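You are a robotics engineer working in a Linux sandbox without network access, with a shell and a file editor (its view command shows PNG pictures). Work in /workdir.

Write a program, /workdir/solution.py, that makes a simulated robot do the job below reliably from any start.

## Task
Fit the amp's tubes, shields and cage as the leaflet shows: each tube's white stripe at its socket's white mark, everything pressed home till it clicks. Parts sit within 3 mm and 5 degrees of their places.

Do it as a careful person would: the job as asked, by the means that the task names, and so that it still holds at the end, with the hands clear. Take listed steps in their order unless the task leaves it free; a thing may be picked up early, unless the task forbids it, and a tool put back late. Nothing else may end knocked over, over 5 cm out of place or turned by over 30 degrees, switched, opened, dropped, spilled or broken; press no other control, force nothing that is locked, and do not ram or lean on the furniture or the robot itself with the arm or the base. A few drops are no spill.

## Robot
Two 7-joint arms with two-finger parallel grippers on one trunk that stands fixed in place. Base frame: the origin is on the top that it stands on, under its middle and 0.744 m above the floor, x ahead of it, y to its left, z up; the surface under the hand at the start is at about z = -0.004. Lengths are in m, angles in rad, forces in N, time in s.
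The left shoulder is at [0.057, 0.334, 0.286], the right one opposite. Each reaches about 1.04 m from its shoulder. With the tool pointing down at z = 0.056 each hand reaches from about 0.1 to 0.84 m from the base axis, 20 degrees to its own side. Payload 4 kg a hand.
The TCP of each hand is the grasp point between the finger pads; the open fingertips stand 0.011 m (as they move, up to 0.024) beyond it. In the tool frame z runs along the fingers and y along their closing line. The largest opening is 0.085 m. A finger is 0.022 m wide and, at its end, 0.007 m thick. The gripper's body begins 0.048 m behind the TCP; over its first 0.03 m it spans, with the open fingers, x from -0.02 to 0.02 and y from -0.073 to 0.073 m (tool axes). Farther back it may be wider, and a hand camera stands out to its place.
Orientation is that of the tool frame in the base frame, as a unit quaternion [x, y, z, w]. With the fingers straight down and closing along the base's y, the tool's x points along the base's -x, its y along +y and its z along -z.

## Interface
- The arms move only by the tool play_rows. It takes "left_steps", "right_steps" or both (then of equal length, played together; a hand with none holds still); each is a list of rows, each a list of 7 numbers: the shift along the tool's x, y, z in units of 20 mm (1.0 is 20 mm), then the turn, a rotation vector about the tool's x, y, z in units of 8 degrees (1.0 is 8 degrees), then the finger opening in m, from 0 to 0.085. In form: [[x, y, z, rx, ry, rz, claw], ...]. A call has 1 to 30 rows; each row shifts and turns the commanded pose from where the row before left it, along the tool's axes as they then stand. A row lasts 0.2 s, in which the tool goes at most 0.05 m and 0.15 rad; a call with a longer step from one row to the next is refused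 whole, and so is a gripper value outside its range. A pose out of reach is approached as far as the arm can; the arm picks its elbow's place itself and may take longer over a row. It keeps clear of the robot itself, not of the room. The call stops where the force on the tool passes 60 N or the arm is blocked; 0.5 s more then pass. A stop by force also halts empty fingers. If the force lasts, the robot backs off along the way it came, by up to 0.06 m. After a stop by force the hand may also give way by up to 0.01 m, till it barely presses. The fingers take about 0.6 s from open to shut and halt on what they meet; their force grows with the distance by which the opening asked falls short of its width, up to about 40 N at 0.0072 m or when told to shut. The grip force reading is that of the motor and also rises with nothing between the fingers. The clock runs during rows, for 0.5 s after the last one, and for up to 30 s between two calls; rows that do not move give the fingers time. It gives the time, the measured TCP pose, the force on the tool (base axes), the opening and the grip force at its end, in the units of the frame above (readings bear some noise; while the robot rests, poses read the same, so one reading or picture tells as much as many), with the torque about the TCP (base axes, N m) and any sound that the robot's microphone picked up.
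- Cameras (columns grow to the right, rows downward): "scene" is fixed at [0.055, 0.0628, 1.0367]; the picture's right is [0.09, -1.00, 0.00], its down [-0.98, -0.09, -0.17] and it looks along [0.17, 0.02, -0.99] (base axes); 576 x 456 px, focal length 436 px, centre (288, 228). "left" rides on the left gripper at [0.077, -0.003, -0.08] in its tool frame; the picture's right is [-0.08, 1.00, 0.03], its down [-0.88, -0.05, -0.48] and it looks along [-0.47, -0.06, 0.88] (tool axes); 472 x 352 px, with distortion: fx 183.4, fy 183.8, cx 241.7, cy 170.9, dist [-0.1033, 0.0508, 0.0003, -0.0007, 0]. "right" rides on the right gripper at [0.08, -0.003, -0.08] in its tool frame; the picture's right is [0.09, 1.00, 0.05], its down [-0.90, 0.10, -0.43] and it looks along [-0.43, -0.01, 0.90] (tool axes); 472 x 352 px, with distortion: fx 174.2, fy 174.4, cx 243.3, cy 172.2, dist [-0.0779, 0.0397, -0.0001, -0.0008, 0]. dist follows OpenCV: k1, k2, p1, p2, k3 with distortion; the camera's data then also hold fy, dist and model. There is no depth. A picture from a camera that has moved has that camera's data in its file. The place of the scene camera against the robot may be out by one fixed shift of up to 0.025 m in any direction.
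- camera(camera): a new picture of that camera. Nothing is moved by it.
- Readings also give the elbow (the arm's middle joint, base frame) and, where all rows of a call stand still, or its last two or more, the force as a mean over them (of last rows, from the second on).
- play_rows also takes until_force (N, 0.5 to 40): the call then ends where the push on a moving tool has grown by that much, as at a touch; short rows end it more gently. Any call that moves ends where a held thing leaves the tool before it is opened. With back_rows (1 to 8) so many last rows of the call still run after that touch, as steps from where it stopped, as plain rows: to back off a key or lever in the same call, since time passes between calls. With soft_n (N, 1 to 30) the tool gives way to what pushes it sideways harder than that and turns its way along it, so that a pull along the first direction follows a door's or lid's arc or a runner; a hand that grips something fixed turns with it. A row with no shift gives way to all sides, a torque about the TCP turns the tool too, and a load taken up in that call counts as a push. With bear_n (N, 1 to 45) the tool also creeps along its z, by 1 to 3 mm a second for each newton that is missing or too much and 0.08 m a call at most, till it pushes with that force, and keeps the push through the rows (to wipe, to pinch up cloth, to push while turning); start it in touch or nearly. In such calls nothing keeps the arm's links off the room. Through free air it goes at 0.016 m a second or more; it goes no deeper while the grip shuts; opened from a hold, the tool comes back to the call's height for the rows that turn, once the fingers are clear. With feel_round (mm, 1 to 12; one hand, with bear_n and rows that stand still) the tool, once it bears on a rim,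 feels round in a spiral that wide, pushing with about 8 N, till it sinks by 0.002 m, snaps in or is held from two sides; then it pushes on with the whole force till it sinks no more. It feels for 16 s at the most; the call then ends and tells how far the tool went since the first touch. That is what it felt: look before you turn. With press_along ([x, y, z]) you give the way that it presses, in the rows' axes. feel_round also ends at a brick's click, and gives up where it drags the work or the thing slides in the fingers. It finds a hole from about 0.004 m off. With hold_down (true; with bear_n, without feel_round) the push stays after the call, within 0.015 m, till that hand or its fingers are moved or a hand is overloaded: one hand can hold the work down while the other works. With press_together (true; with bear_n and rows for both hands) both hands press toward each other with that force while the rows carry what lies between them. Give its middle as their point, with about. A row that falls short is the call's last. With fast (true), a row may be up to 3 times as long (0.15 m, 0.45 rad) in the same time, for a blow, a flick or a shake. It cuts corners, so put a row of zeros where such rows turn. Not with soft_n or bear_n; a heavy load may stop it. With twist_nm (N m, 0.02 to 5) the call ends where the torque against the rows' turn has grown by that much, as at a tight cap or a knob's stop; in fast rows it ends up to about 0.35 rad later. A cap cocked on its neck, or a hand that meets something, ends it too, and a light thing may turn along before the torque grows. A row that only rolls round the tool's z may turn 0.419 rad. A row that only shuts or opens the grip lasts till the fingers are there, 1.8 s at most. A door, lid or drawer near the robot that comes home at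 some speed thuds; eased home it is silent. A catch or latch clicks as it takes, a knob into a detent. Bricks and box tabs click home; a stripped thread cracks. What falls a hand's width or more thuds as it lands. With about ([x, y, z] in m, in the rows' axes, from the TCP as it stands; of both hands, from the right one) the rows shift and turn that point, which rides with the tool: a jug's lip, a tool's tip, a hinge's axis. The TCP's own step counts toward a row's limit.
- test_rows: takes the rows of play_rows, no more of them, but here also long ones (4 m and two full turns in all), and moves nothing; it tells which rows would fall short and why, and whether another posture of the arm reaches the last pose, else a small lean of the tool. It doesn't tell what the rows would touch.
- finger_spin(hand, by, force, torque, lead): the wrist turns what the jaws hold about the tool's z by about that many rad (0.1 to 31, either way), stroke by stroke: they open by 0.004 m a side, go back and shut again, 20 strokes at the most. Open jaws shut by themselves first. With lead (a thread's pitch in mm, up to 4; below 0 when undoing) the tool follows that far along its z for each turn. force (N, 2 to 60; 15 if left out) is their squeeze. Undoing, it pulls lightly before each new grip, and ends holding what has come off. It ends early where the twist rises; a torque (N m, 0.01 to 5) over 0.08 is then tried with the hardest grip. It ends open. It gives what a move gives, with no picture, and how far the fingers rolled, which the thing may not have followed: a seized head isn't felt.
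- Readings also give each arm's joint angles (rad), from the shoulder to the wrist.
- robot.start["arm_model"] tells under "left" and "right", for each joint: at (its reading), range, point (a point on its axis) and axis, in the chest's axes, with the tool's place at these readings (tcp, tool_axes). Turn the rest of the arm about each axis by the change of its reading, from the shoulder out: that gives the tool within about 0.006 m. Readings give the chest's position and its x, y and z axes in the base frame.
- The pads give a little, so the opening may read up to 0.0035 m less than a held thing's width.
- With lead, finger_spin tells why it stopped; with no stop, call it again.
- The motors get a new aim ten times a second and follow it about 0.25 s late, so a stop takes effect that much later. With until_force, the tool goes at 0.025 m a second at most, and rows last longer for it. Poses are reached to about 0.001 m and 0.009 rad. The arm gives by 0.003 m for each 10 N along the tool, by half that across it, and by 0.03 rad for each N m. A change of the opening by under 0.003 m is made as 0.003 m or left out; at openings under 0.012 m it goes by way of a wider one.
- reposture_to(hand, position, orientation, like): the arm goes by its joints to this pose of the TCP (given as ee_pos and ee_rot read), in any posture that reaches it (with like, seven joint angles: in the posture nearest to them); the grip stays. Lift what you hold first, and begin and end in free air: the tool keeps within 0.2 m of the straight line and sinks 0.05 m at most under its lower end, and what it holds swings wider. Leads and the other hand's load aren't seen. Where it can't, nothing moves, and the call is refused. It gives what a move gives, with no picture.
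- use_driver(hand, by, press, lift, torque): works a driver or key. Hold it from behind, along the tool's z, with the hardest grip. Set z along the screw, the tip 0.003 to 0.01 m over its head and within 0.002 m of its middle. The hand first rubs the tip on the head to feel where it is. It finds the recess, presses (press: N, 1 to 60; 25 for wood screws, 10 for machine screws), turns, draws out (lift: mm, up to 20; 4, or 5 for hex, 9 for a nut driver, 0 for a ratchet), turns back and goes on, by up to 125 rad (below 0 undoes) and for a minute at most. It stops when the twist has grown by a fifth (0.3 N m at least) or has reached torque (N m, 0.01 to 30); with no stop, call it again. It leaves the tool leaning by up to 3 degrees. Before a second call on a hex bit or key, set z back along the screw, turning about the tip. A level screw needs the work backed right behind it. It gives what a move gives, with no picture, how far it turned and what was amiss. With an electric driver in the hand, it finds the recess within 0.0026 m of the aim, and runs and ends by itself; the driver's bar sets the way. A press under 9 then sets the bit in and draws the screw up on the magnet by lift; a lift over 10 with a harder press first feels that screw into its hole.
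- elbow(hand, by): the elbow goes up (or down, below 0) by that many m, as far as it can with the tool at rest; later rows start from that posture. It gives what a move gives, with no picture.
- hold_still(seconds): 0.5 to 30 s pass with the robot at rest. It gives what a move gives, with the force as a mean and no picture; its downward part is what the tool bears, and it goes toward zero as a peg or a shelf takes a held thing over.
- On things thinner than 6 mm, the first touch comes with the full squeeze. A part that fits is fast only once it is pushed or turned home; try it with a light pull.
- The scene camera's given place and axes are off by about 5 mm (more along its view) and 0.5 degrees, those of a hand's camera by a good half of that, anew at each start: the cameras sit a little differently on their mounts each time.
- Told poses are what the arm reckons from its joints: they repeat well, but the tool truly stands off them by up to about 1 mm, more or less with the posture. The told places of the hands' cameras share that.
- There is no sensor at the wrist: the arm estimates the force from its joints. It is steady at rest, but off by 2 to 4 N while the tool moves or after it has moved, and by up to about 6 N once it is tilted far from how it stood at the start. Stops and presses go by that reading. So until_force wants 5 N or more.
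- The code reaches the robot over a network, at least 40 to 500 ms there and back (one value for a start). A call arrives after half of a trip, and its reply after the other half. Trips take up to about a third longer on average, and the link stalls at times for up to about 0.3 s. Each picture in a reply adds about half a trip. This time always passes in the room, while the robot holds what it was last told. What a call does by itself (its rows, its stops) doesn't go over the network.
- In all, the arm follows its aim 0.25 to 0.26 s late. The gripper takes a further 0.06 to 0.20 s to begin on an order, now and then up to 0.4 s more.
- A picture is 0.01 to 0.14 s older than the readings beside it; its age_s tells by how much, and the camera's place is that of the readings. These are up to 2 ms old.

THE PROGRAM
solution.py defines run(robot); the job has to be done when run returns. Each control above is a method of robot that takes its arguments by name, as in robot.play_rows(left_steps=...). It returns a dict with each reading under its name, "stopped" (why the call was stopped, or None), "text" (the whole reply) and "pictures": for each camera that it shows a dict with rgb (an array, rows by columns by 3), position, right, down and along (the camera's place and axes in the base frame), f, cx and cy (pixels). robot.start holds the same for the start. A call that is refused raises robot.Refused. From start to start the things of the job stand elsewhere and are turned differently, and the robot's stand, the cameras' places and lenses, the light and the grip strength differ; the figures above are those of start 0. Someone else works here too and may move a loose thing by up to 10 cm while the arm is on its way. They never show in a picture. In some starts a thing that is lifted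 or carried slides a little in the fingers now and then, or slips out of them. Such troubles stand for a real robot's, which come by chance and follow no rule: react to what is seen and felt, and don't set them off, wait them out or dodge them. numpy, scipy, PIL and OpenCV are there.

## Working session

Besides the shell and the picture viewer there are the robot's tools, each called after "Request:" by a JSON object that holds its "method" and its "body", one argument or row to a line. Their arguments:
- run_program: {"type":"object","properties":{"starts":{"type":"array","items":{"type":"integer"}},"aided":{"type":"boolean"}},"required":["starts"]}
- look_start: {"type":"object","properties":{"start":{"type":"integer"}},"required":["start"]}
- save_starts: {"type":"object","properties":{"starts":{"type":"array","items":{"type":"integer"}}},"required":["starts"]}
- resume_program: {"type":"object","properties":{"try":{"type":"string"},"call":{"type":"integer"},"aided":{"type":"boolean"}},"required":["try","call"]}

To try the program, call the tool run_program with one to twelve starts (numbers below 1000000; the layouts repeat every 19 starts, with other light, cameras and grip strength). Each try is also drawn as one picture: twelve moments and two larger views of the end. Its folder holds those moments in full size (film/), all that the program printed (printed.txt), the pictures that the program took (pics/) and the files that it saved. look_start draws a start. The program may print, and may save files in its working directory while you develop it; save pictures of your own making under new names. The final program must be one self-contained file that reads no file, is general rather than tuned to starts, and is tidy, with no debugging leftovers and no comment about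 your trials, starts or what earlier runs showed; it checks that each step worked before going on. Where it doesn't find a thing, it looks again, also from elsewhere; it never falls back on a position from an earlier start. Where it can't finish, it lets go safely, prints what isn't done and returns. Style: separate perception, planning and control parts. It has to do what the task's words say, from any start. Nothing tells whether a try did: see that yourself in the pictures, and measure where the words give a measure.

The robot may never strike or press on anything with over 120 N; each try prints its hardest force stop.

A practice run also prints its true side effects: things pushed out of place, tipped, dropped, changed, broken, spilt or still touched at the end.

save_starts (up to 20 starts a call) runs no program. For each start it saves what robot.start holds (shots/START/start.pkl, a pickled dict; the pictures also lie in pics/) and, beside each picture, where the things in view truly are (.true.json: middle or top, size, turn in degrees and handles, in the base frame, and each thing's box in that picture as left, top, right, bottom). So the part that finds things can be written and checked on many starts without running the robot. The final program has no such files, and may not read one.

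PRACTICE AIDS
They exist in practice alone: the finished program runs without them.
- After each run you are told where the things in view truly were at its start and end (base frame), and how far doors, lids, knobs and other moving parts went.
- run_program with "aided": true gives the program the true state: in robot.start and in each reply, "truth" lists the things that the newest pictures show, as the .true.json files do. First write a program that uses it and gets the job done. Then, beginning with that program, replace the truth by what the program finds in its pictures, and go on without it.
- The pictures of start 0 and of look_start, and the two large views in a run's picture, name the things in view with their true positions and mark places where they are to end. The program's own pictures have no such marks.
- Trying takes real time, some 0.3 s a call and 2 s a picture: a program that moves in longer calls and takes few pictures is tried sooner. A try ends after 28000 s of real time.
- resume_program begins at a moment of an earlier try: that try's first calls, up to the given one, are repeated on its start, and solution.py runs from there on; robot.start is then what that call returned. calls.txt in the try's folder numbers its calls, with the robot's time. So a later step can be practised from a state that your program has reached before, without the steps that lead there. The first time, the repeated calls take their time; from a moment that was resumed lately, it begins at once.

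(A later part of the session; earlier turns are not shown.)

```bash
cd /workdir && cat src/t_hands.py
```

```text
# ======================================================================================
# Control: handling the parts
# ======================================================================================

EASY_GRASP = 2.5
SLIDE = 0.001
SPOTS = np.vstack([np.zeros(3), 0.0012 * heading(angles_to(360, 60)), np.zeros(3), 0.0023 * heading(angles_to(360, 36))])


class Handler:
    """Picks, passes and seats one part at a time.

    `held` is given in the tool frame of `hand`; `sight` is that hand's view of it when it was last measured.
    """

    def __init__(self, body, scout):
        self.body, self.scout = body, scout
        self.hand = self.held = self.sight = None
        self.holder_shift = np.zeros(3)

    def hold(self, hand, part):
        self.hand, self.held, self.sight = hand, part, self.sight if hand == self.hand else None
        self.body.loads = {name: part_balls(part) if name == hand else NO_BALLS for name in HANDS}

    def let_go(self, play):
        """Opens the holding hand a little and draws it back along its fingers."""
        body, hand = self.body, self.hand
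        body.grip(hand, body.width(hand) + play)
        self.hold(None, None)
        body.back_off(hand)

    def reach_in(self, hand, grasp):
        """Moves the open jaws from the approach round a thing and shuts them; backs out if that fails."""
        body = self.body
        stopped = (body.glide(hand, grasp.approach)
                   or body.glide(hand, grasp.tool @ pose(EZ * -0.05))
                   or body.glide(hand, grasp.tool, 0.004, until_force=9))
        short = -(inverse(grasp.tool) @ body.tool(hand))[2, 3]
        note("reach", hand=hand, stopped=stopped, short=short, force=body.force(hand))  # DEV
        if not stopped or short < 0.005:
            width = body.grip(hand, 0)
            note("shut", hand=hand, width=width, expected=grasp.width, force=body.force(hand))  # DEV
            if max(grasp.width - 0.0045, EMPTY) < width < grasp.width + 0.004:
                return
        body.grip(hand, grasp.opening)
        body.glide(hand, grasp.approach, 0.012)
        raise Setback(f"the {hand} hand did not get its grip")

    # ---- from the bench

    def grasp_for(self, part):
        return plan_grasp(grasps_of(part), self.body.stances(hands_for(part.middle)), self.scout.solids(part, 0))

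    def go_to(self, grasp):
        self.scout.park(other(grasp.hand))
        self.body.grip(grasp.hand, grasp.opening)
        self.scout.travel(grasp.hand, grasp.approach, grasp.posture)

    def pick(self, kind):
        """Lifts the handiest loose part of a kind, after making room round it if need be."""
        body, scout = self.body, self.scout
        choices = {part: self.grasp_for(part) for part in scout.bench.loose if part.kind is kind}
        if not choices:
            raise Setback(f"no {kind.name} is in sight")
        part = min(choices, key=lambda p: (choices[p].cost if choices[p] else 9) - 3 * p.score)
        for shoves in range(5):
            scout.examine(part)
            grasp = self.grasp_for(part)
            note("grasp", grasp=grasp, cost=grasp and grasp.cost, bench=scout.bench, part=part)  # DEV
            if grasp is not None and grasp.cost < EASY_GRASP + 0.4 * shoves:
                break
            shove = plan_shove(part, scout.bench, body.stances(hands_for(part.middle)), self.holder_shift)
            if shove is None:
                break
            self.shove(shove)
            grasp = None
        if grasp is None:
            raise Setback(f"there is no room to grasp the {kind.name}")
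        self.go_to(grasp)
        scout.confirm(part, grasp.hand)
        self.reach_in(grasp.hand, grasp)
        scout.bench.loose.remove(part)
        self.hold(grasp.hand, part.moved(inverse(body.aims[grasp.hand])))
        if stopped := body.glide(grasp.hand, pose(EZ * scout.bench.headroom(part)) @ grasp.tool, 0.012):
            raise Setback(f"lifting the {kind.name} was stopped: {stopped}")

    def shove(self, shove):
        """Slides the holder in the jaws, or a part under the fingertips."""
        body, bench, grasp, hand = self.body, self.scout.bench, shove.grasp, shove.grasp.hand
        self.go_to(grasp)
        if shove.part is None:
            self.reach_in(hand, grasp)
        else:
            self.scout.confirm(shove.part, hand)
            body.glide(hand, pose(EZ * 0.012) @ grasp.tool, 0.012)
            touched = body.glide(hand, pose(EZ * -0.012) @ grasp.tool, 0.002, until_force=6)
            note("touch", stopped=touched, height=body.tool(hand)[2, 3] - grasp.tool[2, 3], force=body.force(hand))  # DEV
            if not touched:
                body.back_off(hand)
                raise Setback(f"the fingertips missed the {shove.part.kind.name}")
            body.shift(hand, EZ * -0.003)
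        start, aim = body.tool(hand), body.aims[hand]
        stations = [aim] + [motion @ aim for motion in shove.motions]
        stopped = (  # DEV
        body.play(hand, [step for a, b in zip(stations, stations[1:]) for step in interpolate(a, b, 0.004, 0.05)],
                  until_force=22)
        )  # DEV
        motion = on_level(body.tool(hand) @ inverse(start), start[:3, 3])
        note("shove", what=shove.part and shove.part.kind.name, plan=shove.shift, stopped=stopped, force=body.force(hand), went=body.tool(hand)[:3, 3] - start[:3, 3], views=[body.picture(hand)])  # DEV
        if shove.part is None:
            body.grip(hand, grasp.opening)
            self.holder_shift += carry(motion, bench.holder[:3, 3]) - bench.holder[:3, 3] + rotvec(motion[:3, :3])
            bench.move_holder(motion)
        else:
            body.shift(hand, EZ * 0.018, 0.004)
            shove.part.frame = motion @ shove.part.frame
        body.back_off(hand)

    # ---- between the hands

    def hand_over(self):
        """Passes the held part to the other hand, which takes it by its top."""
        body, scout, giver, taker = self.body, self.scout, self.hand, other(self.hand)
        name = self.held.kind.name
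        scout.park(taker)
        body.grip(taker, OPEN)
        offer = body.choose(plan_handovers(self.held, body.stance(giver), body.stance(taker), scout.solids(),
                                           scout.bench.amp.bench))
        if offer is None:
            raise Setback("the hands find no place to meet")
        scout.travel(giver, *offer)
        part = self.held.moved(body.tool(giver))
        round_axis = axes_from(part.axis, body.tool(giver)[:3, 2]) * (0.24 if part.kind is CAGE else 0.17)
        views = []
        for sign in (1, -1):
            bearings = np.radians(grid((35, 50, 65), (60 * sign, 90 * sign, 30 * sign)))
            views += scout.look(taker, part.middle, [round_axis @ bearing(around, up) for up, around in bearings])
        self.refit_held(views + [body.picture(giver)])
        part = self.held.moved(body.tool(giver))
        grasp = plan_receipt(part, body.stance(giver), body.stance(taker), scout.solids())
        if grasp is None:
            raise Setback(f"the {taker} hand can't get at the top of the {name}")
        scout.travel(taker, grasp.approach, grasp.posture)
        self.refit_held(views + [body.picture(hand) for hand in HANDS])
        offered = self.held.moved(body.tool(giver))
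        body.grip(taker, grasp.opening)
        self.reach_in(taker, grasp.moved(offered.frame @ inverse(part.frame)))
        self.let_go(0.018)
        self.hold(taker, offered.moved(inverse(body.aims[taker])))
        scout.park(giver)

    def refit_held(self, views):
        found = fit_held(self.held, [view.seen_from(self.hand) for view in views])
        note("offer", hand=self.hand, part=self.held, found=found, views=views, score=found.score, shift=found.middle - self.held.middle)  # DEV
        if found.score < 0.12:
            raise Setback(f"the {found.kind.name} is not seen in the hand")
        self.hold(self.hand, found)

    def inspect(self):
        """Turns the held part before the other hand's camera to measure how it is held."""
        body, scout, hand, watcher = self.body, self.scout, self.hand, other(self.hand)
        kind = self.held.kind
        scout.park(watcher)
        body.grip(watcher, OPEN)
        showing = body.choose(plan_showings(self.held, body.stance(hand), body.stance(watcher), scout.solids(),
                                            scout.bench.amp.bench))
        if showing is None:
            raise Setback(f"there is no room to look at the {kind.name}")
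        (tool, posture), viewpoint = showing
        scout.travel(hand, tool, posture)
        scout.travel(watcher, *viewpoint)
        self.sight, views = body.picture(hand).seen_from(hand), []
        for angle in angles_to(360, 40 if kind.is_tube else 60):
            body.roll(hand, tool, posture, -np.copysign(angle, posture[6]))
            views.append(body.picture(watcher).seen_from(hand))
        raw = [copy(v) for v in views]  # DEV
        found = fit_held(self.held, views)
        stripe = stripe_angle(found, views) if kind.is_tube else 0.0
        note("inspect", hand=hand, part=self.held, found=found, views=raw + [self.sight], score=found.score, foot=found.frame[:3, 3], axis=found.axis, stripe=stripe, ev=DEBUG.get("stripe"), at=tool[:3, 3], drift=np.abs(body.posture(hand) - posture)[:6].max())  # DEV
        if found.score < FOUND or stripe is None:
            raise Setback(f"the {kind.name} is not seen well in the hand")
        found = fit_part(found, [slide(EZ * 0.004)], views + [self.sight] * 2, (), (1.0, 0.5, 0.25))
        self.hold(hand, replace(found, frame=found.frame @ spin(stripe)))
        self.check_hold()
        scout.park(watcher)

    def slid(self, view):
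        slid = slid_by(self.held, self.sight, view.seen_from(self.hand))  # DEV
        note("hold", part=self.held, hand=self.hand, views=[view], slid=slid, match=DEBUG["slid"].max())  # DEV
        return slid_by(self.held, self.sight, view.seen_from(self.hand))

    def check_hold(self):
        """Makes sure that the part is still held as it was measured. Gives the view that shows it."""
        view = self.body.picture(self.hand)
        slid = self.slid(view)
        if abs(slid) > SLIDE or self.body.width(self.hand) < self.held.radius:
            self.hold(self.hand, self.held.moved(pose(EZ * slid)))
            raise Setback(f"the {self.held.kind.name} has slid in the fingers")
        return view

    def is_barely_held(self):
        top = carry(self.held.frame, EZ * self.held.length)
        return is_top_hold(self.held) and fingertip(self.body.width(self.hand)) - top[2] < 0.7 * TOP_GRIP

    # ---- onto the amp

    def hover(self, seat):
        """Brings the held part over its seat. Gives the tool pose that seats it."""
        body, scout, hand, kind = self.body, self.scout, self.hand, seat.kind
        turns = angles_to(360, {SHIELD: 30, CAGE: 180}.get(kind, 360))
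        rise = max(scout.bench.headroom(seat), 0.09)
        placing = plan_placing(self.held, [seat.frame @ spin(angle) for angle in turns], rise,
                               body.mover(hand, scout.solids()))
        if placing is None:
            raise Setback(f"the {hand} arm can't reach the seat of the {kind.name}")
        tool, posture = placing
        scout.travel(hand, pose(EZ * rise) @ tool, posture)
        view = self.check_hold()
        offset = socket_offset(view, scout.bench.amp, len(scout.bench.seated))
        note("hover", hand=hand, part=self.held, views=[view], seat=seat, bench=scout.bench, offset=offset, expect=self.held.moved(body.tool(hand)).middle)  # DEV
        return pose(offset) @ tool

    def insert(self, seat):
        """Lowers the held part onto its seat, presses it home and lets go."""
        body, scout, hand, held = self.body, self.scout, self.hand, self.held
        tool = self.hover(seat)
        above = body.aims[hand]
        body.has_clicked = False
        try:
            if (tool := self.lower(self.line_up(tool))) is None:
                self.check_hold()
                scout.is_amp_in_doubt = True
                raise Setback(f"the {held.kind.name} does not go onto its seat")
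            force = self.press(hand, tool[2, 3] - 0.0025, 44)
            if not body.has_clicked:
                height = body.tool(hand)[2, 3] - tool[2, 3] - self.slid(body.picture(hand))
                if force < 10 or height > held.kind.lead_in + 0.002:
                    scout.is_amp_in_doubt = True
                    raise Setback(f"the {held.kind.name} has missed its seat")
        except Setback:
            if not body.has_clicked:
                body.glide(hand, above, 0.01)
                raise
        regrasp = Grasp(body.aims[hand], body.width(hand) + 0.009, body.width(hand))
        self.let_go(0.009)
        if not body.has_clicked:
            self.press_top(hand, seat)
        if not body.has_clicked:
            body.grip(hand, regrasp.opening)
            self.reach_in(hand, regrasp)
            self.hold(hand, held)
            body.glide(hand, above, 0.01)
            raise Setback(f"the {held.kind.name} did not click home")
        scout.bench.seated.append(seat)
        scout.has_part_fallen = False

    def line_up(self, tool):
        """Brings the held part close over its seat, where the other hand's camera has a last look at a stripe.

        Gives the tool pose that seats it, turned by as much as the stripe is clearly off.
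        """
        body, hand, held, watcher = self.body, self.hand, self.held, other(self.hand)
        sweep = body.stance(hand).sweep_to(tool)
        if body.glide(hand, pose(EZ * 0.018) @ tool, 0.005, until_force=7):
            self.check_hold()
            return tool
        part = held.moved(body.tool(hand))
        offsets = [distance * part.frame[:3, :3] @ bearing(*np.radians([180 + aside, elevation]))
                   for distance, aside, elevation in grid((0.15, 0.18), (0, 12, -12, 20, -20), (20, 35))]
        is_watched = held.kind.is_tube and self.scout.aim_camera(watcher, part.point(EZ * held.kind.anchor), offsets,
                                                                 partner_balls=sweep)
        self.check_hold()
        if not is_watched:
            return tool
        views = [body.picture(watcher).seen_from(hand)]
        seen = fit_part(held, [slide(0.002 * way) for way in (EX, EY)], views)
        off = stripe_angle(seen, views, within=0.3) or 0.0
        note("lineup", part=held, found=seen, views=views, off=np.degrees(off), score=seen.score, ev=DEBUG["stripe"][0], flanks=np.round(DEBUG["flanks"], 4))  # DEV
        return tool @ held.frame @ spin(-off * ramp(abs(off), -0.02, 0.06)) @ inverse(held.frame)

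    def lower(self, tool):
        """Feels the way down to a tool pose, trying spots round it. Gives the pose where the part went in, or None."""
        body, hand, kind = self.body, self.hand, self.held.kind
        limit = kind.lead_in
        for spot in SPOTS:
            aim = pose(spot) @ tool
            body.glide(hand, pose(EZ * (body.aims[hand][2, 3] - tool[2, 3])) @ aim)
            body.glide(hand, pose(EZ * -0.002) @ aim, 0.003, until_force=7)
            height = body.tool(hand)[2, 3] - tool[2, 3]
            note("lower", spot=spot, height=height, force=body.force(hand), click=body.has_clicked, off=body.tool(hand)[:3, 3] - aim[:3, 3])  # DEV
            if body.has_clicked or height < limit:
                return aim
            limit = np.clip(height - 0.0025, limit, kind.lead_in + 0.002)
            body.glide(hand, pose(EZ * (height + 0.004)) @ aim)
        return None

    def press(self, hand, lowest, hardest):
        """Pushes down harder step by step, giving way sideways, until something clicks.

        Then eases off, and gives the hardest push.
        """
        body, pushes = self.body, []
        while len(pushes) < 16:
            force = body.force(hand)
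            pushes.append(force[2])
            if body.has_clicked or force[2] > hardest or body.tool(hand)[2, 3] < lowest:
                break
            body.shift(hand, 0.00012 * force * [1, 1, 0] - 0.002 * EZ)
        note("pressed", pushes=np.round(pushes), click=body.has_clicked, force=force, over=body.tool(hand)[2, 3] - lowest)  # DEV
        body.shift(hand, EZ * max(body.tool(hand)[2, 3] - body.aims[hand][2, 3], 0))
        return max(pushes)

    def press_top(self, hand, seat):
        """Presses a part that stands loose on its seat with the fingertips, which can't slip on it."""
        body = self.body
        opening = 2 * seat.kind.top_radius * seat.scale - 0.021
        top = seat.point(EZ * seat.kind.length) + EZ * fingertip(opening)
        tool = pose(top, axes_from(-EZ, body.tool(hand)[:3, 0]))
        body.grip(hand, opening)
        body.glide(hand, pose(EZ * 0.02) @ tool)
        if body.glide(hand, pose(EZ * -0.008) @ tool, 0.003, until_force=7):
            self.press(hand, top[2] - 0.006, 48)
        body.back_off(hand)

    def put_down(self):
        """Sets the held part down where there is room."""
        body, scout, hand = self.body, self.scout, self.hand
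        scout.park(other(hand))
        place = body.choose(plan_put_downs(self.held, scout.bench, body.stance(hand), body.stance(other(hand))))
        if place is None:
            raise Setback(f"there is no room to put the {self.held.kind.name} down")
        tool, posture = place
        note("putdown", hand=hand, at=self.held.moved(tool).middle)  # DEV
        scout.travel(hand, pose(EZ * 0.07) @ tool, posture)
        if not scout.bench.in_holder(self.held.moved(tool)):
            body.glide(hand, pose(EZ * -0.008) @ tool, 0.003, until_force=6)
        else:
            self.stand_in_holder(tool)
        scout.bench.loose.append(self.held.moved(tool))
        self.let_go(0.014)
        body.grip(hand, OPEN)

    def stand_in_holder(self, tool):
        """Lowers the held tube until its pins are in the hole; on the hole's rim it would topple."""
        body, hand = self.body, self.hand
        above, slid = body.aims[hand], self.slid(body.picture(hand)) if self.sight else 0.0
        if self.lower(pose(EZ * slid) @ tool) is None:
            body.glide(hand, above, 0.01)
            raise Setback(f"the {self.held.kind.name} does not go into the holder")

    def recover(self):
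        """After a setback: finds out if the part is still held, and opens the hands that are empty."""
        body = self.body
        if self.hand is not None and body.grip(self.hand, 0) < EMPTY:
            print(f"The {self.held.kind.name} has slipped out of the {self.hand} hand.")
            self.hold(None, None)
            self.scout.has_part_fallen = True
        if self.hand is None:
            self.scout.is_surveyed = False
        for hand in HANDS:
            if hand != self.hand:
                with suppress(Setback):
                    self.scout.park(hand)
                    body.grip(hand, OPEN)
```

```bash
cd /workdir && cat src/u_job.py
```

```text
# ======================================================================================
# The job
# ======================================================================================

class Job:
    """Takes the leaflet's steps in order, and repeats what does not work."""

    def __init__(self, robot):
        self.body = Body(robot)
        self.scout = Scout(self.body)
        self.handler = Handler(self.body, self.scout)
        self.steps = list(STEPS)

    def persist(self, action, tries):
        """Repeats an action until it goes through. Tells if it did."""
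        for attempt in range(tries):
            self.body.attempt = attempt
            checkpoint(self)  # DEV
            try:
                action()
                return True
            except Setback as setback:
                print(f"Setback: {setback}.")
                note("setback", text=str(setback))  # DEV
                self.handler.recover()
        return False

    def fit_next(self):
        """Carries the next step on from wherever it stands."""
        scout, handler, bench = self.scout, self.handler, self.scout.bench
        kind = bench.next_seat().kind
        if handler.held is None:
            if not scout.is_surveyed:
                scout.survey()
            handler.pick(kind)
        if not is_top_hold(handler.held):
            handler.hand_over()
        if scout.is_amp_in_doubt:
            scout.park(handler.hand)
            scout.look_at_seat(other(handler.hand), bench.next_seat())
        handler.inspect()
        if handler.is_barely_held():
            handler.put_down()
            raise Setback(f"the {kind.name} has to be gripped anew")
        handler.insert(bench.next_seat())

    def verify(self):
        """Looks whether the part that clicked last sits as it should."""
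        scout, bench = self.scout, self.scout.bench
        seat = bench.seated[-1]
        self.clear_hands()
        views = scout.look_at_seat(hands_for(seat.middle)[self.body.attempt % 2], seat)
        found = fit_part(seat, [slide(0.003 * way) for way in (EX, EY)], views, bench.screens(seat))
        stripe = stripe_angle(found, views[:2], bench.screens(seat)) if seat.kind.is_tube else 0.0
        note("verify", part=seat, found=found, views=views, bench=bench, score=found.score, shift=found.middle - seat.middle, stripe=stripe and np.degrees(stripe), followed=DEBUG["amp"])  # DEV
        if found.score < FOUND / 2 or np.linalg.norm(found.middle - seat.middle) > 0.003:
            raise Setback(f"the {seat.kind.name} is not seen on its seat")
        if stripe is None or abs(stripe) > np.radians(5):
            raise Setback(f"the stripe of the {seat.kind.name} is not seen at its mark")

    def clear_hands(self):
        for hand in HANDS:
            self.scout.park(hand)
            if hand != self.handler.hand:
                self.body.grip(hand, OPEN)

    def work(self):
        is_ready, doubtful = self.persist(self.scout.find_amp, 4), []
        while is_ready and self.steps and self.persist(self.fit_next, 16):
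            kind, _ = self.steps.pop(0)
            if not self.persist(self.verify, 3):
                doubtful.append(kind.name)
        if self.handler.held is not None:
            self.persist(self.handler.put_down, 4)
        self.persist(self.clear_hands, 3)
        if doubtful:
            print("Clicked, but not seen to sit right:", ", ".join(doubtful))
        if self.steps:
            print("Not fitted:", ", ".join(kind.name for kind, _ in self.steps))
        else:
            print("All parts have clicked home.")


def run(robot):
    Job(robot).work()
```

```bash
cd /workdir && cat src/a_head.py src/b_kit.py src/c_view.py
```

```text
"""Fits a tube amp's tubes, shields and cage with two arms.

A part that lies on the bench is lifted by one hand and passed to the other, which takes it by
its top. The free hand's camera then measures how it is held, and the part is lowered onto its
seat and pressed home.

Sections: geometry, the kit, perception, planning, control, the job.
"""
from contextlib import suppress
from copy import copy
from dataclasses import dataclass, field, replace
from functools import cached_property, lru_cache, partial
from itertools import islice, takewhile

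import cv2
import numpy as np
from scipy import ndimage
from scipy.linalg import expm
from scipy.optimize import least_squares
from scipy.spatial.transform import Rotation

# ======================================================================================
# Geometry
# ======================================================================================

EX, EY, EZ = np.eye(3)
DOWN = np.diag([-1.0, 1.0, -1.0])
HANDS = ("left", "right")
DEBUG = {}  # DEV
note = checkpoint = lambda *a, **k: None  # DEV


def other(hand):
    return "right" if hand == "left" else "left"


def unit(v):
    v = np.asarray(v, float)
    return v / (np.linalg.norm(v, axis=-1, keepdims=True) + 1e-12)


def turn(rotvec):
    return Rotation.from_rotvec(rotvec).as_matrix()


def rotvec(matrix):
    return Rotation.from_matrix(matrix).as_rotvec()


def wrap(angle):
    return (angle + np.pi) % (2 * np.pi) - np.pi


def heading(angle):
    angle = np.asarray(angle, float)
    return np.stack([np.cos(angle), np.sin(angle), np.zeros_like(angle)], -1)


def pose(position=(0, 0, 0), axes=np.eye(3)):
    matrix = np.eye(4)
    matrix[:3, :3], matrix[:3, 3] = axes, position
    return matrix


def spin(angle):
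    return pose(axes=turn(EZ * angle))


def inverse(matrix):
    return pose(-matrix[:3, :3].T @ matrix[:3, 3], matrix[:3, :3].T)


def carry(matrix, points):
    return np.asarray(points, float) @ matrix[:3, :3].T + matrix[:3, 3]


def axes_from(z, x_hint):
    """Axes with the given z, and x as near to the hint as can be."""
    z = unit(z)
    y = np.cross(z, x_hint)
    if np.linalg.norm(y) < 1e-6:
        y = np.cross(z, np.roll(x_hint, 1))
    y = unit(y)
    return np.column_stack([np.cross(y, z), y, z])


def on_level(motion, point):
    """The share of a motion, as it moves a point, that goes along the bench."""
    axes = turn(EZ * rotvec(motion[:3, :3]))
    return pose((carry(motion, point) - axes @ point) * [1, 1, 0], axes)


def grid(*ticks):
    return np.stack(np.meshgrid(*ticks, indexing="ij"), -1).reshape(-1, len(ticks))


def interpolate(start, end, step, swing):
    """Evenly spaced poses after `start` up to `end`, at most a step and a swing apart."""
    shift, twist = end[:3, 3] - start[:3, 3], rotvec(start[:3, :3].T @ end[:3, :3])
    count = max(1, int(np.ceil(max(np.linalg.norm(shift) / step, np.linalg.norm(twist) / swing))))
    return [pose(start[:3, 3] + shift * share, start[:3, :3] @ turn(twist * share))
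            for share in np.arange(1, count + 1) / count]


def angles_to(degrees, step):
    return np.radians(np.arange(0, degrees, step))


def bearing(azimuth, elevation):
    return np.cos(elevation) * heading(azimuth) + np.sin(elevation) * EZ


@dataclass
class Solid:
    """A box, or a cylinder along its z, given by its middle's pose and its half sizes."""
    frame: np.ndarray
    half: np.ndarray
    is_round: bool = False

    def distance(self, points):
        local = (points - self.frame[:3, 3]) @ self.frame[:3, :3]
        if self.is_round:
            over = np.stack([np.hypot(local[..., 0], local[..., 1]) - self.half[0],
                             np.abs(local[..., 2]) - self.half[2]], -1)
        else:
            over = np.abs(local) - self.half
        return np.sqrt((np.maximum(over, 0) ** 2).sum(-1)) + np.minimum(over.max(-1), 0)

    def hides(self, eye, points):
        """Whether the lines from the eye to the points pass through the solid."""
        start = carry(inverse(self.frame), eye)
        run = carry(inverse(self.frame), points) - start + 1e-12
        ends = np.stack([(-self.half - start) / run, (self.half - start) / run])
        enter, leave = ends.min(0).max(-1), ends.max(0).min(-1)
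        if self.is_round:
            square = (run[..., :2] ** 2).sum(-1)
            middle = -(run[..., :2] @ start[:2]) / square
            chord = np.sqrt(np.maximum(middle ** 2 - (start[:2] @ start[:2] - self.half[0] ** 2) / square, 0))
            enter, leave = np.maximum(enter, middle - chord), np.minimum(leave, middle + chord)
        return np.maximum(enter, 0) < np.minimum(leave, 1)


def block(frame, low, high, is_round=False):
    low, high = np.asarray(low, float), np.asarray(high, float)
    return Solid(frame @ pose((low + high) / 2), (high - low) / 2, is_round)
# ======================================================================================
# The kit. Sizes are nominal; one common scale is measured on the amp.
# ======================================================================================

# The amp's frame lies on the bench under its row of sockets: x to its back, y to its left.
# The sockets' marks face its front.
SOCKET_Y = np.array([0.108, 0.045, -0.035, -0.095])
SOCKET_TOP, SOCKET_RADIUS, PIN_CIRCLE = 0.0754, 0.0155, 0.0088
CHASSIS = np.array([(-0.05, -0.15, 0.009), (0.12, 0.15, 0.062)])
TRANSFORMERS = np.array([(0.045, -0.125, 0.062), (0.115, 0.125, 0.13)])
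CONTROLS = np.array([(-0.066, -0.135, 0.018), (-0.05, 0.05, 0.052)])
PLATE = np.array([(-0.023, -0.119, 0.062), (0.023, -0.011, 0.066)])

HOLDER = np.array([(-0.119, -0.0245, 0.003), (0.119, 0.0245, 0.022)])
HOLDER_PAD = np.array([(-0.12, -0.03, 0.0), (0.12, 0.03, 0.003)])
HOLDER_HOLES = grid((-0.09, -0.03, 0.03, 0.09), [0], [0.01])
PAGE_WIDTH, PAGE_HEIGHT, PAGE_LEAN = 0.412, 0.3, np.radians(30)

PINS, LABEL, BASE_TOP = 0.012, (0.0185, 0.0235), 0.033
CAGE_BAR = 0.0585


@dataclass
class Amp:
    frame: np.ndarray
    scale: float

    @property
    def bench(self):
        return self.frame[2, 3]

    def point(self, local):
        return carry(self.frame, self.scale * np.asarray(local, float))

    def socket(self, index):
        return self.point([0, SOCKET_Y[index], SOCKET_TOP])

    def is_under(self, places):
        local = carry(inverse(self.frame), places)[..., :2] / self.scale
        return ((local > CHASSIS[0, :2]) & (local < CHASSIS[1, :2])).all(-1)

    def floor(self, place):
        """The height of what a thing rests on at a place: the chassis or the bench."""
        return self.bench + self.is_under(place) * self.scale * CHASSIS[1, 2]

    def nudged(self, change):
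        """Shifted by x, y, z, turned about the vertical and scaled."""
        return Amp(pose(change[:3]) @ self.frame @ spin(change[3]), self.scale + change[4])

    def solids(self):
        return [block(self.frame, *self.scale * box) for box in (CHASSIS * [(1, 1, 0), (1, 1, 1)], TRANSFORMERS, CONTROLS)]


@dataclass(frozen=True)
class Kind:
    """A sort of part. Its frame lies at its foot, with z toward its top; seated, it has the amp's axes.

    If it goes down to within `lead_in` of its seat without a push, it has found its way in.
    """
    name: str
    length: float
    radius: float
    top_radius: float
    base_tone: tuple = ()
    half_width: float = 0.0
    lead_in: float = 0.0045

    @property
    def is_tube(self):
        return bool(self.base_tone)

    @property
    def anchor(self):
        """The height of its most telling spot."""
        return (PINS + BASE_TOP) / 2 if self.is_tube else self.length / 2


PREAMP = Kind("preamp tube", 0.0715, 0.0142, 0.0132, (0.92, 0.58, 0.33))
POWER = Kind("power tube", 0.0895, 0.0155, 0.0145, (0.3, 0.3, 0.3))
RECTIFIER = Kind("rectifier", 0.0965, 0.016, 0.0151, (1.1, 0.32, 0.3))
SHIELD = Kind("shield", 0.077, 0.0185, 0.0185, lead_in=0.0055)
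CAGE = Kind("cage", 0.106, 0.0265, 0.0265, half_width=0.058, lead_in=0.0036)
TUBES = (PREAMP, POWER, RECTIFIER)

# The leaflet's steps: each part and where its foot sits in the amp's frame.
STEPS = [(kind, (0, y, SOCKET_TOP - PINS)) for kind, y in zip((PREAMP, PREAMP, POWER, RECTIFIER), SOCKET_Y)]
STEPS += [(SHIELD, (0, y, CHASSIS[1, 2])) for y in SOCKET_Y[:2]]
STEPS += [(CAGE, (0, SOCKET_Y[2:].mean(), CHASSIS[1, 2]))]


@dataclass(eq=False)
class Part:
    kind: Kind
    scale: float
    frame: np.ndarray
    score: float = 0.0

    @property
    def length(self):
        return self.kind.length * self.scale

    @property
    def radius(self):
        return self.kind.radius * self.scale

    @property
    def axis(self):
        return self.frame[:3, 2]

    @property
    def is_standing(self):
        return self.axis[2] > 0.9

    @property
    def middle(self):
        return carry(self.frame, EZ * self.length / 2)

    @property
    def corners(self):
        side = max(self.radius, self.kind.half_width * self.scale)
        return np.array([(-self.radius, -side, 0), (self.radius, side, self.length)])

    def point(self, local):
        return carry(self.frame, self.scale * np.asarray(local, float))

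    def moved(self, matrix):
        return replace(self, frame=matrix @ self.frame)

    def flipped(self):
        """The same place, with top and foot exchanged."""
        return replace(self, frame=self.frame @ pose(EZ * self.length, np.diag([1.0, -1.0, -1.0])))

    def solid(self):
        return block(self.frame, *self.corners, self.kind is not CAGE)
# ======================================================================================
# Perception: pictures
# ======================================================================================

@lru_cache(64)
def mount_pose(*values):
    return pose(values[:3], turn(values[3:]))


class View:
    """A picture with its camera. `mount` corrects the told place of the camera.

    `drift` is how many pixels the whole picture may be off against the frame that it is used in.
    """

    def __init__(self, data, camera, mount=None):
        self.camera, self.tools, self.blockers = camera, {}, np.empty((0, 4))
        self.drift = 0.0
        self.rgb = np.asarray(data["rgb"])[..., :3].astype(np.uint8)
        axes = np.column_stack([data["right"], data["down"], data["along"]])
        self.told = pose(data["position"], Rotation.from_matrix(axes).as_matrix())
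        self.mount = np.zeros(6) if mount is None else mount
        self.focal = np.array([data["f"], data.get("fy", data["f"])], float)
        self.centre = np.array([data["cx"], data["cy"]], float)
        self.dist = np.array(data.get("dist", np.zeros(5)), float)

    def frame(self, mount=None):
        return self.told @ mount_pose(*(self.mount if mount is None else mount))

    @property
    def eye(self):
        return self.frame()[:3, 3]

    def project(self, points, mount=None):
        """Pixels of points; those behind the camera land far outside the picture."""
        local = carry(inverse(self.frame(mount)), points)
        depth = np.maximum(local[..., 2], 1e-4)
        x, y = (np.clip(local[..., i] / depth, -4, 4) for i in (0, 1))
        k1, k2, p1, p2, k3 = self.dist
        r2 = np.minimum(x * x + y * y, 5.0)
        gain = 1 + r2 * (k1 + r2 * (k2 + r2 * k3))
        bent = np.stack([x * gain + 2 * p1 * x * y + p2 * (r2 + 2 * x * x),
                         y * gain + 2 * p2 * x * y + p1 * (r2 + 2 * y * y)], -1)
        return np.where(local[..., 2:] > 0.01, bent * self.focal + self.centre, -1e3)

    def rays(self, pixels):
        matrix = np.array([[self.focal[0], 0, self.centre[0]],
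                           [0, self.focal[1], self.centre[1]], [0, 0, 1]])
        flat = cv2.undistortPointsIter(np.asarray(pixels, float).reshape(-1, 1, 2), matrix, self.dist,
                                       None, None, (cv2.TERM_CRITERIA_COUNT, 30, 0))[:, 0]
        return unit(np.column_stack([flat, np.ones(len(flat))])) @ self.frame()[:3, :3].T

    def inside(self, pixels, border=2):
        return ((pixels > border) & (pixels < np.array(self.rgb.shape[1::-1]) - 1 - border)).all(-1)

    @cached_property
    def robot_range(self):
        """For each pixel the distance to the robot's own arms and hands, or 9 m."""
        rows, columns = self.rgb.shape[:2]
        pixels = grid(np.arange(0.5, rows, 2), np.arange(0.5, columns, 2))[:, ::-1]
        rays = self.rays(pixels).astype(np.float32)
        nearest = np.full(len(rays), 9, np.float32)
        for ball in self.blockers:
            offset, radius = ball[:3] - self.eye, ball[3] + 0.002
            distance = np.linalg.norm(offset)
            if distance > radius + 0.002:
                hit = rays @ np.float32(offset) > np.sqrt(distance ** 2 - radius ** 2)
                nearest[hit] = np.minimum(nearest[hit], distance - radius)
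        nearest = cv2.morphologyEx(nearest.reshape(-1, (columns + 1) // 2), cv2.MORPH_OPEN, disc(4))
        return cv2.resize(nearest, (columns, rows), interpolation=cv2.INTER_NEAREST)

    def sees(self, points, solids=()):
        """Which points lie in the picture, hidden neither by the robot nor by the solids."""
        pixels = self.project(points)
        seen = self.inside(pixels) & (sample(self.robot_range, pixels) > np.linalg.norm(points - self.eye, axis=-1))
        if len(solids) and seen.any():
            low, high = points[seen].min(0), points[seen].max(0)
            shares = np.linspace(0, 1, 12)
            path = self.eye + shares[:, None] * ((low + high) / 2 - self.eye)
            cone = shares * np.linalg.norm(high - low) / 2 + np.linalg.norm(path[1] - path[0]) / 2
            for solid in solids:
                if (solid.distance(path) < cone).any():
                    seen[seen] = ~solid.hides(self.eye, points[seen])
        return seen

    @cached_property
    def tone(self):
        """The picture's colours as multiples of the bench top's, which removes cast and exposure."""
        bench = grid(np.arange(0, 0.56, 0.01), np.arange(-0.48, 0.5, 0.01), [0.0])
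        pixels = self.project(bench[self.sees(bench)])
        colours = sample(self.rgb, pixels) if len(pixels) > 100 else self.rgb.reshape(-1, 3)
        colours = colours.astype(np.float32) + 2
        level = colours.mean(1, keepdims=True)
        return (self.rgb.astype(np.float32) + 2) / (np.median(colours / level, axis=0) * np.median(level))

    def seen_from(self, hand):
        """The same view in the frame of a hand's tool as that stood."""
        view = copy(self)
        view.tone, view.robot_range = self.tone, self.robot_range
        view.told = inverse(self.tools[hand]) @ self.told
        view.drift = 0.0 if hand == self.camera else 1.5
        return view

    def colours(self, points, solids=()):
        """The colours at those of the points that are seen."""
        return sample(self.tone, self.project(points[self.sees(points, solids)]))

    def plan_view(self, sheet, solids=()):
        """The colours at the points of a sheet, and which of them are seen."""
        return sample(self.tone, self.project(sheet)), self.sees(sheet, solids)


def sheet_at(frame, reach, step):
    """A square of points in the frame's xy plane; the first index runs along x."""
    reach = np.broadcast_to(reach, 2)
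    x, y = (np.arange(-round(r / step), round(r / step) + 1) * step for r in reach)
    return carry(frame, grid(x, y, [0.0])).reshape(len(x), len(y), 3)


def disc(radius):
    return cv2.getStructuringElement(cv2.MORPH_ELLIPSE, (2 * radius + 1,) * 2)


def blur(image, sigma):
    return cv2.GaussianBlur(np.float32(image), (0, 0), sigma)


def correlate(image, kernel):
    return cv2.filter2D(np.float32(image), -1, np.float32(kernel), borderType=cv2.BORDER_CONSTANT)


def peaks(image, spacing, floor):
    """Indices of the local maxima above the floor, the highest first."""
    found = np.argwhere((image == ndimage.maximum_filter(image, 2 * spacing + 1)) & (image > floor))
    return found[np.argsort(-image[tuple(found.T)])]


def summit(before, middle, after):
    """Offset of the top of a parabola through three neighbouring values."""
    return np.clip(0.5 * (after - before) / np.maximum(2 * middle - before - after, 1e-9), -1, 1)


def sample(image, pixels):
    """Bilinear samples of an image; zero outside it."""
    shape = pixels.shape[:-1]
    flat = pixels.reshape(-1, 2).astype(np.float32)
    count = len(flat)
    flat = np.vstack([flat, np.zeros((-count % 512 or 512, 2), np.float32)]).reshape(-1, 512, 2)
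    values = cv2.remap(image, flat, None, cv2.INTER_LINEAR)
    return values.reshape((-1,) + image.shape[2:])[:count].reshape(shape + image.shape[2:])
```

```bash
cd /workdir && cat src/p_grasp.py src/r_body.py
```

```text
# ======================================================================================
# Planning: grasps, handovers and seats
# ======================================================================================

OPEN, EMPTY = 0.085, 0.0008
TOP_GRIP = 0.028
CAGE_WALL = 0.003


@dataclass
class Grasp:
    """A tool pose with the jaws' opening before they shut and the width that they should then hold."""
    tool: np.ndarray
    opening: float
    width: float
    cost: float = 0.0
    hand: str = None
    posture: np.ndarray = None

    @property
    def approach(self):
        return self.tool @ pose(EZ * -0.07)

    def moved(self, matrix):
        return replace(self, tool=matrix @ self.tool)


def is_top_hold(part):
    """Whether a part, given in the tool frame, is held by its top."""
    return part.axis[2] < -0.85


def jaws_at(tips, forward, closing, width):
    """Both tool poses that put the middle between the fingertips at a point."""
    tool = pose(tips - forward * fingertip(width), axes_from(forward, np.cross(closing, forward)))
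    return tool, tool @ spin(np.pi)


def top_grasps(part, rolls):
    width = 2 * part.kind.top_radius * part.scale
    tips = carry(part.frame, EZ * (part.length - TOP_GRIP))
    for roll in [0.0] if part.kind is CAGE else rolls:
        for tool in jaws_at(tips, -part.axis, part.frame[:3, :3] @ heading(roll), width):
            for play, cost in ((0.022, 0), (0.01, 0.6)):
                yield Grasp(tool, width + play, width, cost)


def side_grasps(part):
    """Grasps across a round part that leave its top free for the other hand."""
    down = axes_from(part.axis, -EZ)[:, 0]
    highest = part.length - TOP_GRIP - 0.016
    for height, roll, pitch, depth in grid((0.017, 0.0225, 0.029, 0.046), (0, 12, -12, 24, -24, 36, -36),
                                           (-30, -15, 0, 15, 30, 45, 60), (0.01, 0.007, 0.0045)):
        if height * part.scale > highest:
            continue
        width = 2 * part.scale * (part.kind.radius if height < 0.04 else part.kind.top_radius)
        across = turn(part.axis * np.radians(roll)) @ down
        forward = np.cos(np.radians(pitch)) * across + np.sin(np.radians(pitch)) * part.axis
        cost = abs(roll) / 30 + abs(pitch - 5) / 40 + 20 * abs(height - 0.0225) + 250 * (0.01 - depth)
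        for tool in jaws_at(part.point(EZ * height) + depth * forward, forward, np.cross(across, part.axis), width):
            camera_in_way = 0.7 * (tool[:3, 0] @ part.axis > 0)
            for play, tight in ((0.018, 0), (0.009, 0.4), (0.004, 1.2)):
                yield Grasp(tool, width + play, width, cost + camera_in_way + tight)


def wall_grasps(cage):
    """Pinches of a wall at the cage's open end, the inner finger passing under the next wall's edge."""
    half = cage.corners[1]
    for up, side in ((EX, EY), (-EX, EY), (EY, EX), (-EY, EX)):
        for sign, pitch in grid((-1, 1), np.radians((35, 45, 60, 90))):
            forward, under = np.sin(pitch) * EZ - np.cos(pitch) * up, -np.cos(pitch) * EZ - np.sin(pitch) * up
            corner = up * (half - CAGE_WALL) + sign * side * (half - CAGE_WALL / 2)
            tips = corner + 0.0145 * under + 0.029 * cage.scale * forward
            for tool in jaws_at(tips, forward, side, CAGE_WALL):
                cost = abs(pitch - 0.8) + 0.3 * (tool[:3, 0] @ under < 0)
                yield Grasp(cage.frame @ tool, 0.022, CAGE_WALL, cost)


def grasps_of(part):
    """The grasps of a loose part that come from above."""
    if part.is_standing:
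        grasps = top_grasps(part, angles_to(180, 15))
    else:
        grasps = wall_grasps(part) if part.kind is CAGE else side_grasps(part)
    return [grasp for grasp in grasps if grasp.tool[2, 2] < -0.45]


def clear_grasps(grasps, solids, camera, motions=(), least=0.0008):
    """The grasps for which the hand has room, also through the motions; the best first."""
    groups, clear = {}, []
    for grasp in grasps:
        groups.setdefault(grasp.opening, []).append(grasp)
    for opening, group in groups.items():
        tools, balls = np.array([grasp.tool for grasp in group]), hand_balls(opening, camera[:3, 3])
        stages = [tools @ pose(EZ * -back) for back in (-0.001, 0.015, 0.04, 0.07)] + [m @ tools for m in motions]
        gaps = np.full(len(tools), 0.01)
        for stage in stages:
            if (left := gaps > least).any():
                gaps[left] = np.minimum(gaps[left], gap_to_solids(place_balls(stage[left], balls), solids, 0.01))
        clear += [replace(grasp, cost=grasp.cost + 500 * max(0.0035 - gap, 0))
                  for grasp, gap in zip(group, gaps) if gap > least]
    return sorted(clear, key=lambda grasp: grasp.cost)


def reachable(mover, tools, tries=3):
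    """The best posture for the first tool pose from which the arm can follow the others, and its effort."""
    postures, efforts = mover.options(tools[0])
    for posture, effort in list(zip(postures, efforts))[:tries]:
        if len(tools) == 1 or mover.follow(posture, tools[1:]) is not None:
            return posture, effort
    return None, np.inf


def plan_grasp(grasps, stances, solids, motions=(), least=0.0008):
    """The best of the grasps that an arm can reach, lead through the motions and lift; or None.

    Earlier stances are preferred. The other arm is taken to be out of the way.
    """
    best, tried = None, set()
    for rank, (hand, stance) in enumerate(stances.items()):
        clear = clear_grasps(grasps, solids + [s.column() for s in stances.values()], stance.camera, motions, least)
        if not clear:
            break
        mover = Mover(stance, stances[other(hand)], solids, NO_BALLS)
        for grasp in clear:
            if best is not None and grasp.cost + 0.7 * rank > best.cost - 0.3:
                break
            key = (hand, *np.round(grasp.tool[:3, :3], 2).ravel(), *np.round(grasp.tool[:3, 3] / 0.04))
            if key not in tried:
                tried.add(key)
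                path = [grasp.approach, grasp.tool] + [motion @ grasp.tool for motion in motions]
                posture, effort = reachable(mover, path + [pose(EZ * 0.07) @ path[-1]])
                cost = grasp.cost + 0.7 * rank + 0.1 * effort
                if posture is not None and (best is None or cost < best.cost):
                    best = replace(grasp, cost=cost, hand=hand, posture=posture)
    return best


def part_balls(part):
    """Balls that cover a part."""
    if part.kind is CAGE:
        centres, radius = part.point(grid([0], np.linspace(-0.042, 0.042, 4), np.linspace(0.016, 0.09, 4))), 0.033
    else:
        centres, radius = part.point(grid([0], [0], np.linspace(0.01, part.kind.length - 0.01, 5))), part.radius + 0.002
    return np.column_stack([centres, np.full(len(centres), radius)])


def receiving_grasps(part, giver_tool):
    """Top grasps of a held part; jaws that cross the giver's straighten it and come first."""
    closing = part.frame[:3, :3].T @ giver_tool[:3, 1]
    grasps = top_grasps(part, np.arctan2(closing[1], closing[0]) + np.array([np.pi / 2, 0]))
    return [replace(grasp, cost=abs(grasp.tool[:3, 1] @ giver_tool[:3, 1])) for grasp in grasps if not grasp.cost]


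def plan_receipt(part, giver, taker, solids):
    """How the taker gets at the top of the part that the giver holds as it stands, or None."""
    giver_tool = giver.arm.forward(giver.posture)[2][0]
    mover = Mover(replace(taker, width=2 * part.radius + 0.022), replace(giver, load=NO_BALLS), solids)
    found = []
    for grasp in receiving_grasps(part, giver_tool):
        if mover.hand_gaps(np.array([grasp.tool, grasp.approach])).min() > 0.002:
            posture, effort = reachable(mover, [grasp.approach, grasp.tool], 2)
            if posture is not None:
                found.append(replace(grasp, cost=grasp.cost + 0.3 * effort, posture=posture))
    return min(found, key=lambda grasp: grasp.cost, default=None)


def plan_handovers(held, giver, taker, solids, bench_height):
    """Tool poses and postures in which the giver can offer its part: low, and in front of the amp."""
    side = np.sign(taker.arm.shoulder[1])
    mover, offers = Mover(giver, taker, solids), []
    for x, y, z, azimuth, elevation, roll in grid((0.21, 0.27, 0.33), (-0.16, -0.08, 0), (0.15, 0.21, 0.28),
                                                  (90, 65), (10, 40, 70), (0, 40, -40, 90, -90)):
        axis = bearing(side * np.radians(azimuth), np.radians(elevation))
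        axes = axes_from(axis, -EZ) @ turn(EZ * np.radians(roll)) @ axes_from(held.axis, EZ).T
        tool = pose([x, side * y, bench_height + z] - axes @ held.middle, axes)
        offers.append((8 * x + 10 * z + abs(roll) / 60 + abs(elevation - 25) / 60, tool))
    gaps = mover.hand_gaps(np.array([tool for _, tool in offers]))
    for _, tool in sorted((offer for offer, gap in zip(offers, gaps) if gap > 0.03), key=lambda offer: offer[0]):
        part = held.moved(tool)
        reach = next(top_grasps(part, [0.0]))
        if not (giver.arm.has_room_for(tool @ pose(EZ * -0.06)) and taker.arm.has_room_for(reach.approach)):
            continue
        body = np.array([(0, 0, -back, 0.075) for back in (0.08, 0.16, 0.24)])
        if gap_to_solids(place_balls(reach.tool, body), solids)[0] < 0.01:
            continue
        posture, _ = reachable(mover, [tool, tool @ pose(EZ * -0.06)], 2)
        if (posture is not None and plan_receipt(part, replace(giver, posture=posture), taker, solids)
                and mover.route(posture)):
            yield tool, posture


def plan_showings(held, holder, watcher, solids, bench_height):
    """Poses in which the holder can turn its part a full turn before the watcher's camera.

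    Yields a tool pose with its posture for each of the two; the holder's last joint is wound back.
    """
    side, mover = np.sign(watcher.arm.shoulder[1]), Mover(holder, watcher, solids)
    distance = {CAGE: 0.21, SHIELD: 0.15}.get(held.kind, 0.125)
    for z, y, x, elevation, azimuth in grid((0.09, 0.14, 0.2), (0.04, -0.03, -0.1), (0.21, 0.27), (45, 65), (70, 110, 40)):
        foot = np.array([x, side * y, bench_height + z])
        axes = axes_from(bearing(side * np.radians(azimuth), -np.radians(elevation)), EZ)
        tool = pose(foot, axes) @ pose(EZ * -held.frame[2, 3])
        turning = np.array([tool @ spin(angle) for angle in angles_to(360, 30)])
        postures = [posture for posture in mover.options(tool, 0.03)[0] if posture[5] > 0.6]
        if not postures or mover.hand_gaps(turning).min() < 0.025:
            continue
        posture = np.append(postures[0][:6], np.copysign(2.79, holder.posture[6]))
        tool = tool @ spin(holder.arm.signs[6] * (posture[6] - postures[0][6]))
        wide = mover.hand[mover.hand[:, 3] > 0.0095]
        sweep = np.vstack([replace(holder, posture=posture).balls(), place_balls(turning, wide).reshape(-1, 4)])
        offsets = [(distance + more) * axes @ bearing(np.radians(around), np.radians(ahead))
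                   for more, ahead, around in grid((0, 0.025), (0, 15), (0, 35, -35))]
        target = foot - 0.025 * axes[:, 2]
        for view in Mover(watcher, holder, solids, sweep).viewpoints(target, offsets, range(0, 360, 30))[:1]:
            if mover.route(posture) and Mover(watcher, replace(holder, posture=posture), solids).route(view[1]):
                yield (tool, posture), view


def plan_placing(held, frames, rise, mover):
    """The tool pose that puts a held part at one of the frames, and the posture for a rise above it."""
    found = []
    for frame in frames:
        tool = frame @ inverse(held.frame)
        above = pose(EZ * rise) @ tool
        if mover.hand_gaps(above[None])[0] > 0.003:
            posture, effort = reachable(mover, [above, pose(EZ * -0.012) @ tool])
            if posture is not None:
                found.append((effort, tool, posture))
    return min(found, key=lambda option: option[0])[1:] if found else None


def plan_put_downs(held, bench, stance, partner):
    """Tool poses that rest a held part on a free spot, and the postures above them.

    A part held by its top is stood up, a tube in the holder; any other is laid down.
    """
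    amp, upright = bench.amp, is_top_hold(held)
    in_holder = upright and held.kind.is_tube and bench.holder is not None
    spots = grid(np.arange(0.2, 0.5, 0.03), np.arange(-0.39, 0.4, 0.03), [amp.bench])
    spots = carry(bench.holder, amp.scale * HOLDER_HOLES) if in_holder else spots
    level = axes_from(held.axis, -EZ)
    mover = Mover(stance, partner, replace(bench, holder=None if in_holder else bench.holder).solids() + room(bench, -0.04))
    corners = carry(held.frame, grid(*held.corners.T)) if held.kind is CAGE or upright else None
    for spot in sorted(spots, key=lambda spot: np.linalg.norm(spot - stance.arm.shoulder * [0, 0.7, 0] - 0.3 * EX)):
        for angle in angles_to(360, 45):
            axes = (turn(EZ * angle) if upright else axes_from(heading(angle), EZ)) @ level.T
            height = held.radius if corners is None else -((corners - held.middle) @ axes[2]).min()
            tool = pose(spot + EZ * height - axes @ held.middle, axes)
            if mover.hand_gaps(tool[None])[0] > 0.008:
                posture, _ = reachable(mover, [pose(EZ * 0.07) @ tool, tool])
                if posture is not None:
                    yield tool, posture
# ======================================================================================
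# Control: the robot
# ======================================================================================

class Setback(Exception):
    """A step did not work; the caller may look again and repeat it."""


class NoWay(Setback):
    """An arm finds no way to a pose. It has met nothing."""


class Body:
    """The robot's readings and its basic moves."""

    def __init__(self, robot):
        self.robot, self.readings = robot, dict(robot.start)
        chest = pose(self.readings["chest position"], np.array(self.readings["chest axes"]).T)
        self.arms = {hand: Arm(self.readings["arm_model"][hand], chest) for hand in HANDS}
        self.cameras = {hand: inverse(self.tool(hand)) @ View(self.readings["pictures"][hand], hand).told
                        for hand in HANDS}
        self.mounts = {camera: np.zeros(6) for camera in HANDS + ("scene",)}
        self.aims = {hand: self.tool(hand) for hand in HANDS}
        self.openings = {hand: OPEN for hand in HANDS}
        self.loads = {hand: NO_BALLS for hand in HANDS}
        self.trails = {hand: () for hand in HANDS}
        self.has_clicked = False
        self.attempt = 0

    def variation(self, size):
        """A level shift that is new at each repeated attempt, so that things are seen from elsewhere."""
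        return size * min(self.attempt, 1) * heading(2.4 * self.attempt)

    def choose(self, plans):
        """The best of the plans, or at a repeated attempt one of the next best; None if there are none."""
        return ([None] + list(islice(plans, self.attempt % 4 + 1)))[-1]

    def tool(self, hand):
        return pose(self.readings[hand + "_ee_pos"], Rotation.from_quat(self.readings[hand + "_ee_rot"]).as_matrix())

    def posture(self, hand):
        return np.array(self.readings[hand + "_joint angles"])

    def width(self, hand):
        return float(np.clip(self.readings[hand + "_width"], 0, OPEN))

    def force(self, hand):
        return np.array(self.readings[hand + "_ft_force"])

    def stance(self, hand):
        return Stance(self.arms[hand], self.cameras[hand], self.posture(hand), self.width(hand), self.loads[hand],
                      self.trails[hand], self.attempt)

    def stances(self, hands):
        return {hand: self.stance(hand) for hand in hands}

    def mover(self, hand, solids, partner_balls=None):
        return Mover(self.stance(hand), self.stance(other(hand)), solids, partner_balls)

    def _take_in(self, reply):
        self.readings.update(reply)
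        self.has_clicked |= "snap" in str(reply.get("heard"))
        return reply["stopped"]

    def picture(self, camera):
        data = self.robot.camera(camera=camera)["pictures"][camera]
        view = View(data, camera, self.mounts[camera])
        view.tools = {hand: self.tool(hand) for hand in HANDS}
        view.blockers = np.vstack([replace(self.stance(hand), load=NO_BALLS).balls() for hand in HANDS])
        return view

    def play(self, hand, aims, **options):
        """Leads the tool through the poses, one a row. Tells why it stopped early, if it did."""
        for first in range(0, len(aims), 30):
            rows, before = [], self.aims[hand]
            for aim in aims[first:first + 30]:
                step, before = inverse(before) @ aim, aim
                rows.append([*(step[:3, 3] / 0.02).tolist(), *(np.degrees(rotvec(step[:3, :3])) / 8).tolist(),
                             float(self.openings[hand])])
            try:
                stopped = self._take_in(self.robot.play_rows(**{hand + "_steps": rows}, **options))
            except self.robot.Refused as refusal:
                raise Setback(f"the {hand} arm refused a move: {refusal}") from None
            self.aims[hand] = self.tool(hand) if stopped else before
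            if stopped:
                return stopped
        return None

    def glide(self, hand, target, step=0.025, swing=0.12, **options):
        return self.play(hand, interpolate(self.aims[hand], target, step, swing), **options)

    def shift(self, hand, way, step=0.025):
        return self.glide(hand, pose(way) @ self.aims[hand], step)

    def back_off(self, hand):
        return self.glide(hand, self.aims[hand] @ pose(EZ * -0.065), 0.012)

    def grip(self, hand, opening):
        self.openings[hand] = float(np.clip(opening, 0, OPEN))
        self.play(hand, [self.aims[hand]] * 2)
        return self.width(hand)

    def travel(self, hand, tool, posture, solids):
        """Goes by the joints to a tool pose along a clear route."""
        route = self.mover(hand, solids).route(posture)
        if route is None:
            raise NoWay(f"there is no clear route for the {hand} arm")
        for like in route[:-1]:
            self.swing(hand, like)
        self.swing(hand, route[-1], tool)

    def roll(self, hand, tool, posture, angle):
        """Turns the last joint by an angle from a posture, and fetches the elbow back if it has wandered."""
        aim = tool @ spin(self.arms[hand].signs[6] * angle)
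        note("roll", q=self.posture(hand), drift=np.abs(self.posture(hand) - posture)[:6].max(), lev=self.arms[hand].leverage(self.posture(hand))[0])  # DEV
        if np.abs(self.posture(hand) - posture)[:6].max() > 0.5:
            self.swing(hand, np.append(posture[:6], posture[6] + angle), aim)
        elif stopped := self.glide(hand, aim, swing=0.25):
            raise Setback(f"the {hand} hand was stopped as it turned: {stopped}")

    def swing(self, hand, like, aim=None, halvings=3):
        """One straight move of the joints; in halves where the arm won't take it whole."""
        aim = self.arms[hand].forward(like)[2][0] if aim is None else aim
        self.trails[hand] = (self.posture(hand), *self.trails[hand][:12])
        try:
            stopped = self._take_in(self.robot.reposture_to(
                hand=hand, position=aim[:3, 3].tolist(), like=like.tolist(),
                orientation=Rotation.from_matrix(aim[:3, :3]).as_quat().tolist()))
        except self.robot.Refused as refusal:
            note("refused", hand=hand, a=self.posture(hand), b=like, text=str(refusal)[:40])  # DEV
            if not halvings:
                raise NoWay(f"the {hand} arm refused a move: {refusal}") from None
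            self.swing(hand, (self.posture(hand) + like) / 2, None, halvings - 1)
            self.swing(hand, like, aim, halvings - 1)
            return
        self.aims[hand] = self.tool(hand) if stopped else aim
        if stopped:
            raise Setback(f"the {hand} arm was stopped: {stopped}")
        if np.abs(self.posture(hand) - like).max() > 0.6:
            raise NoWay(f"the {hand} arm took another posture than planned")
```

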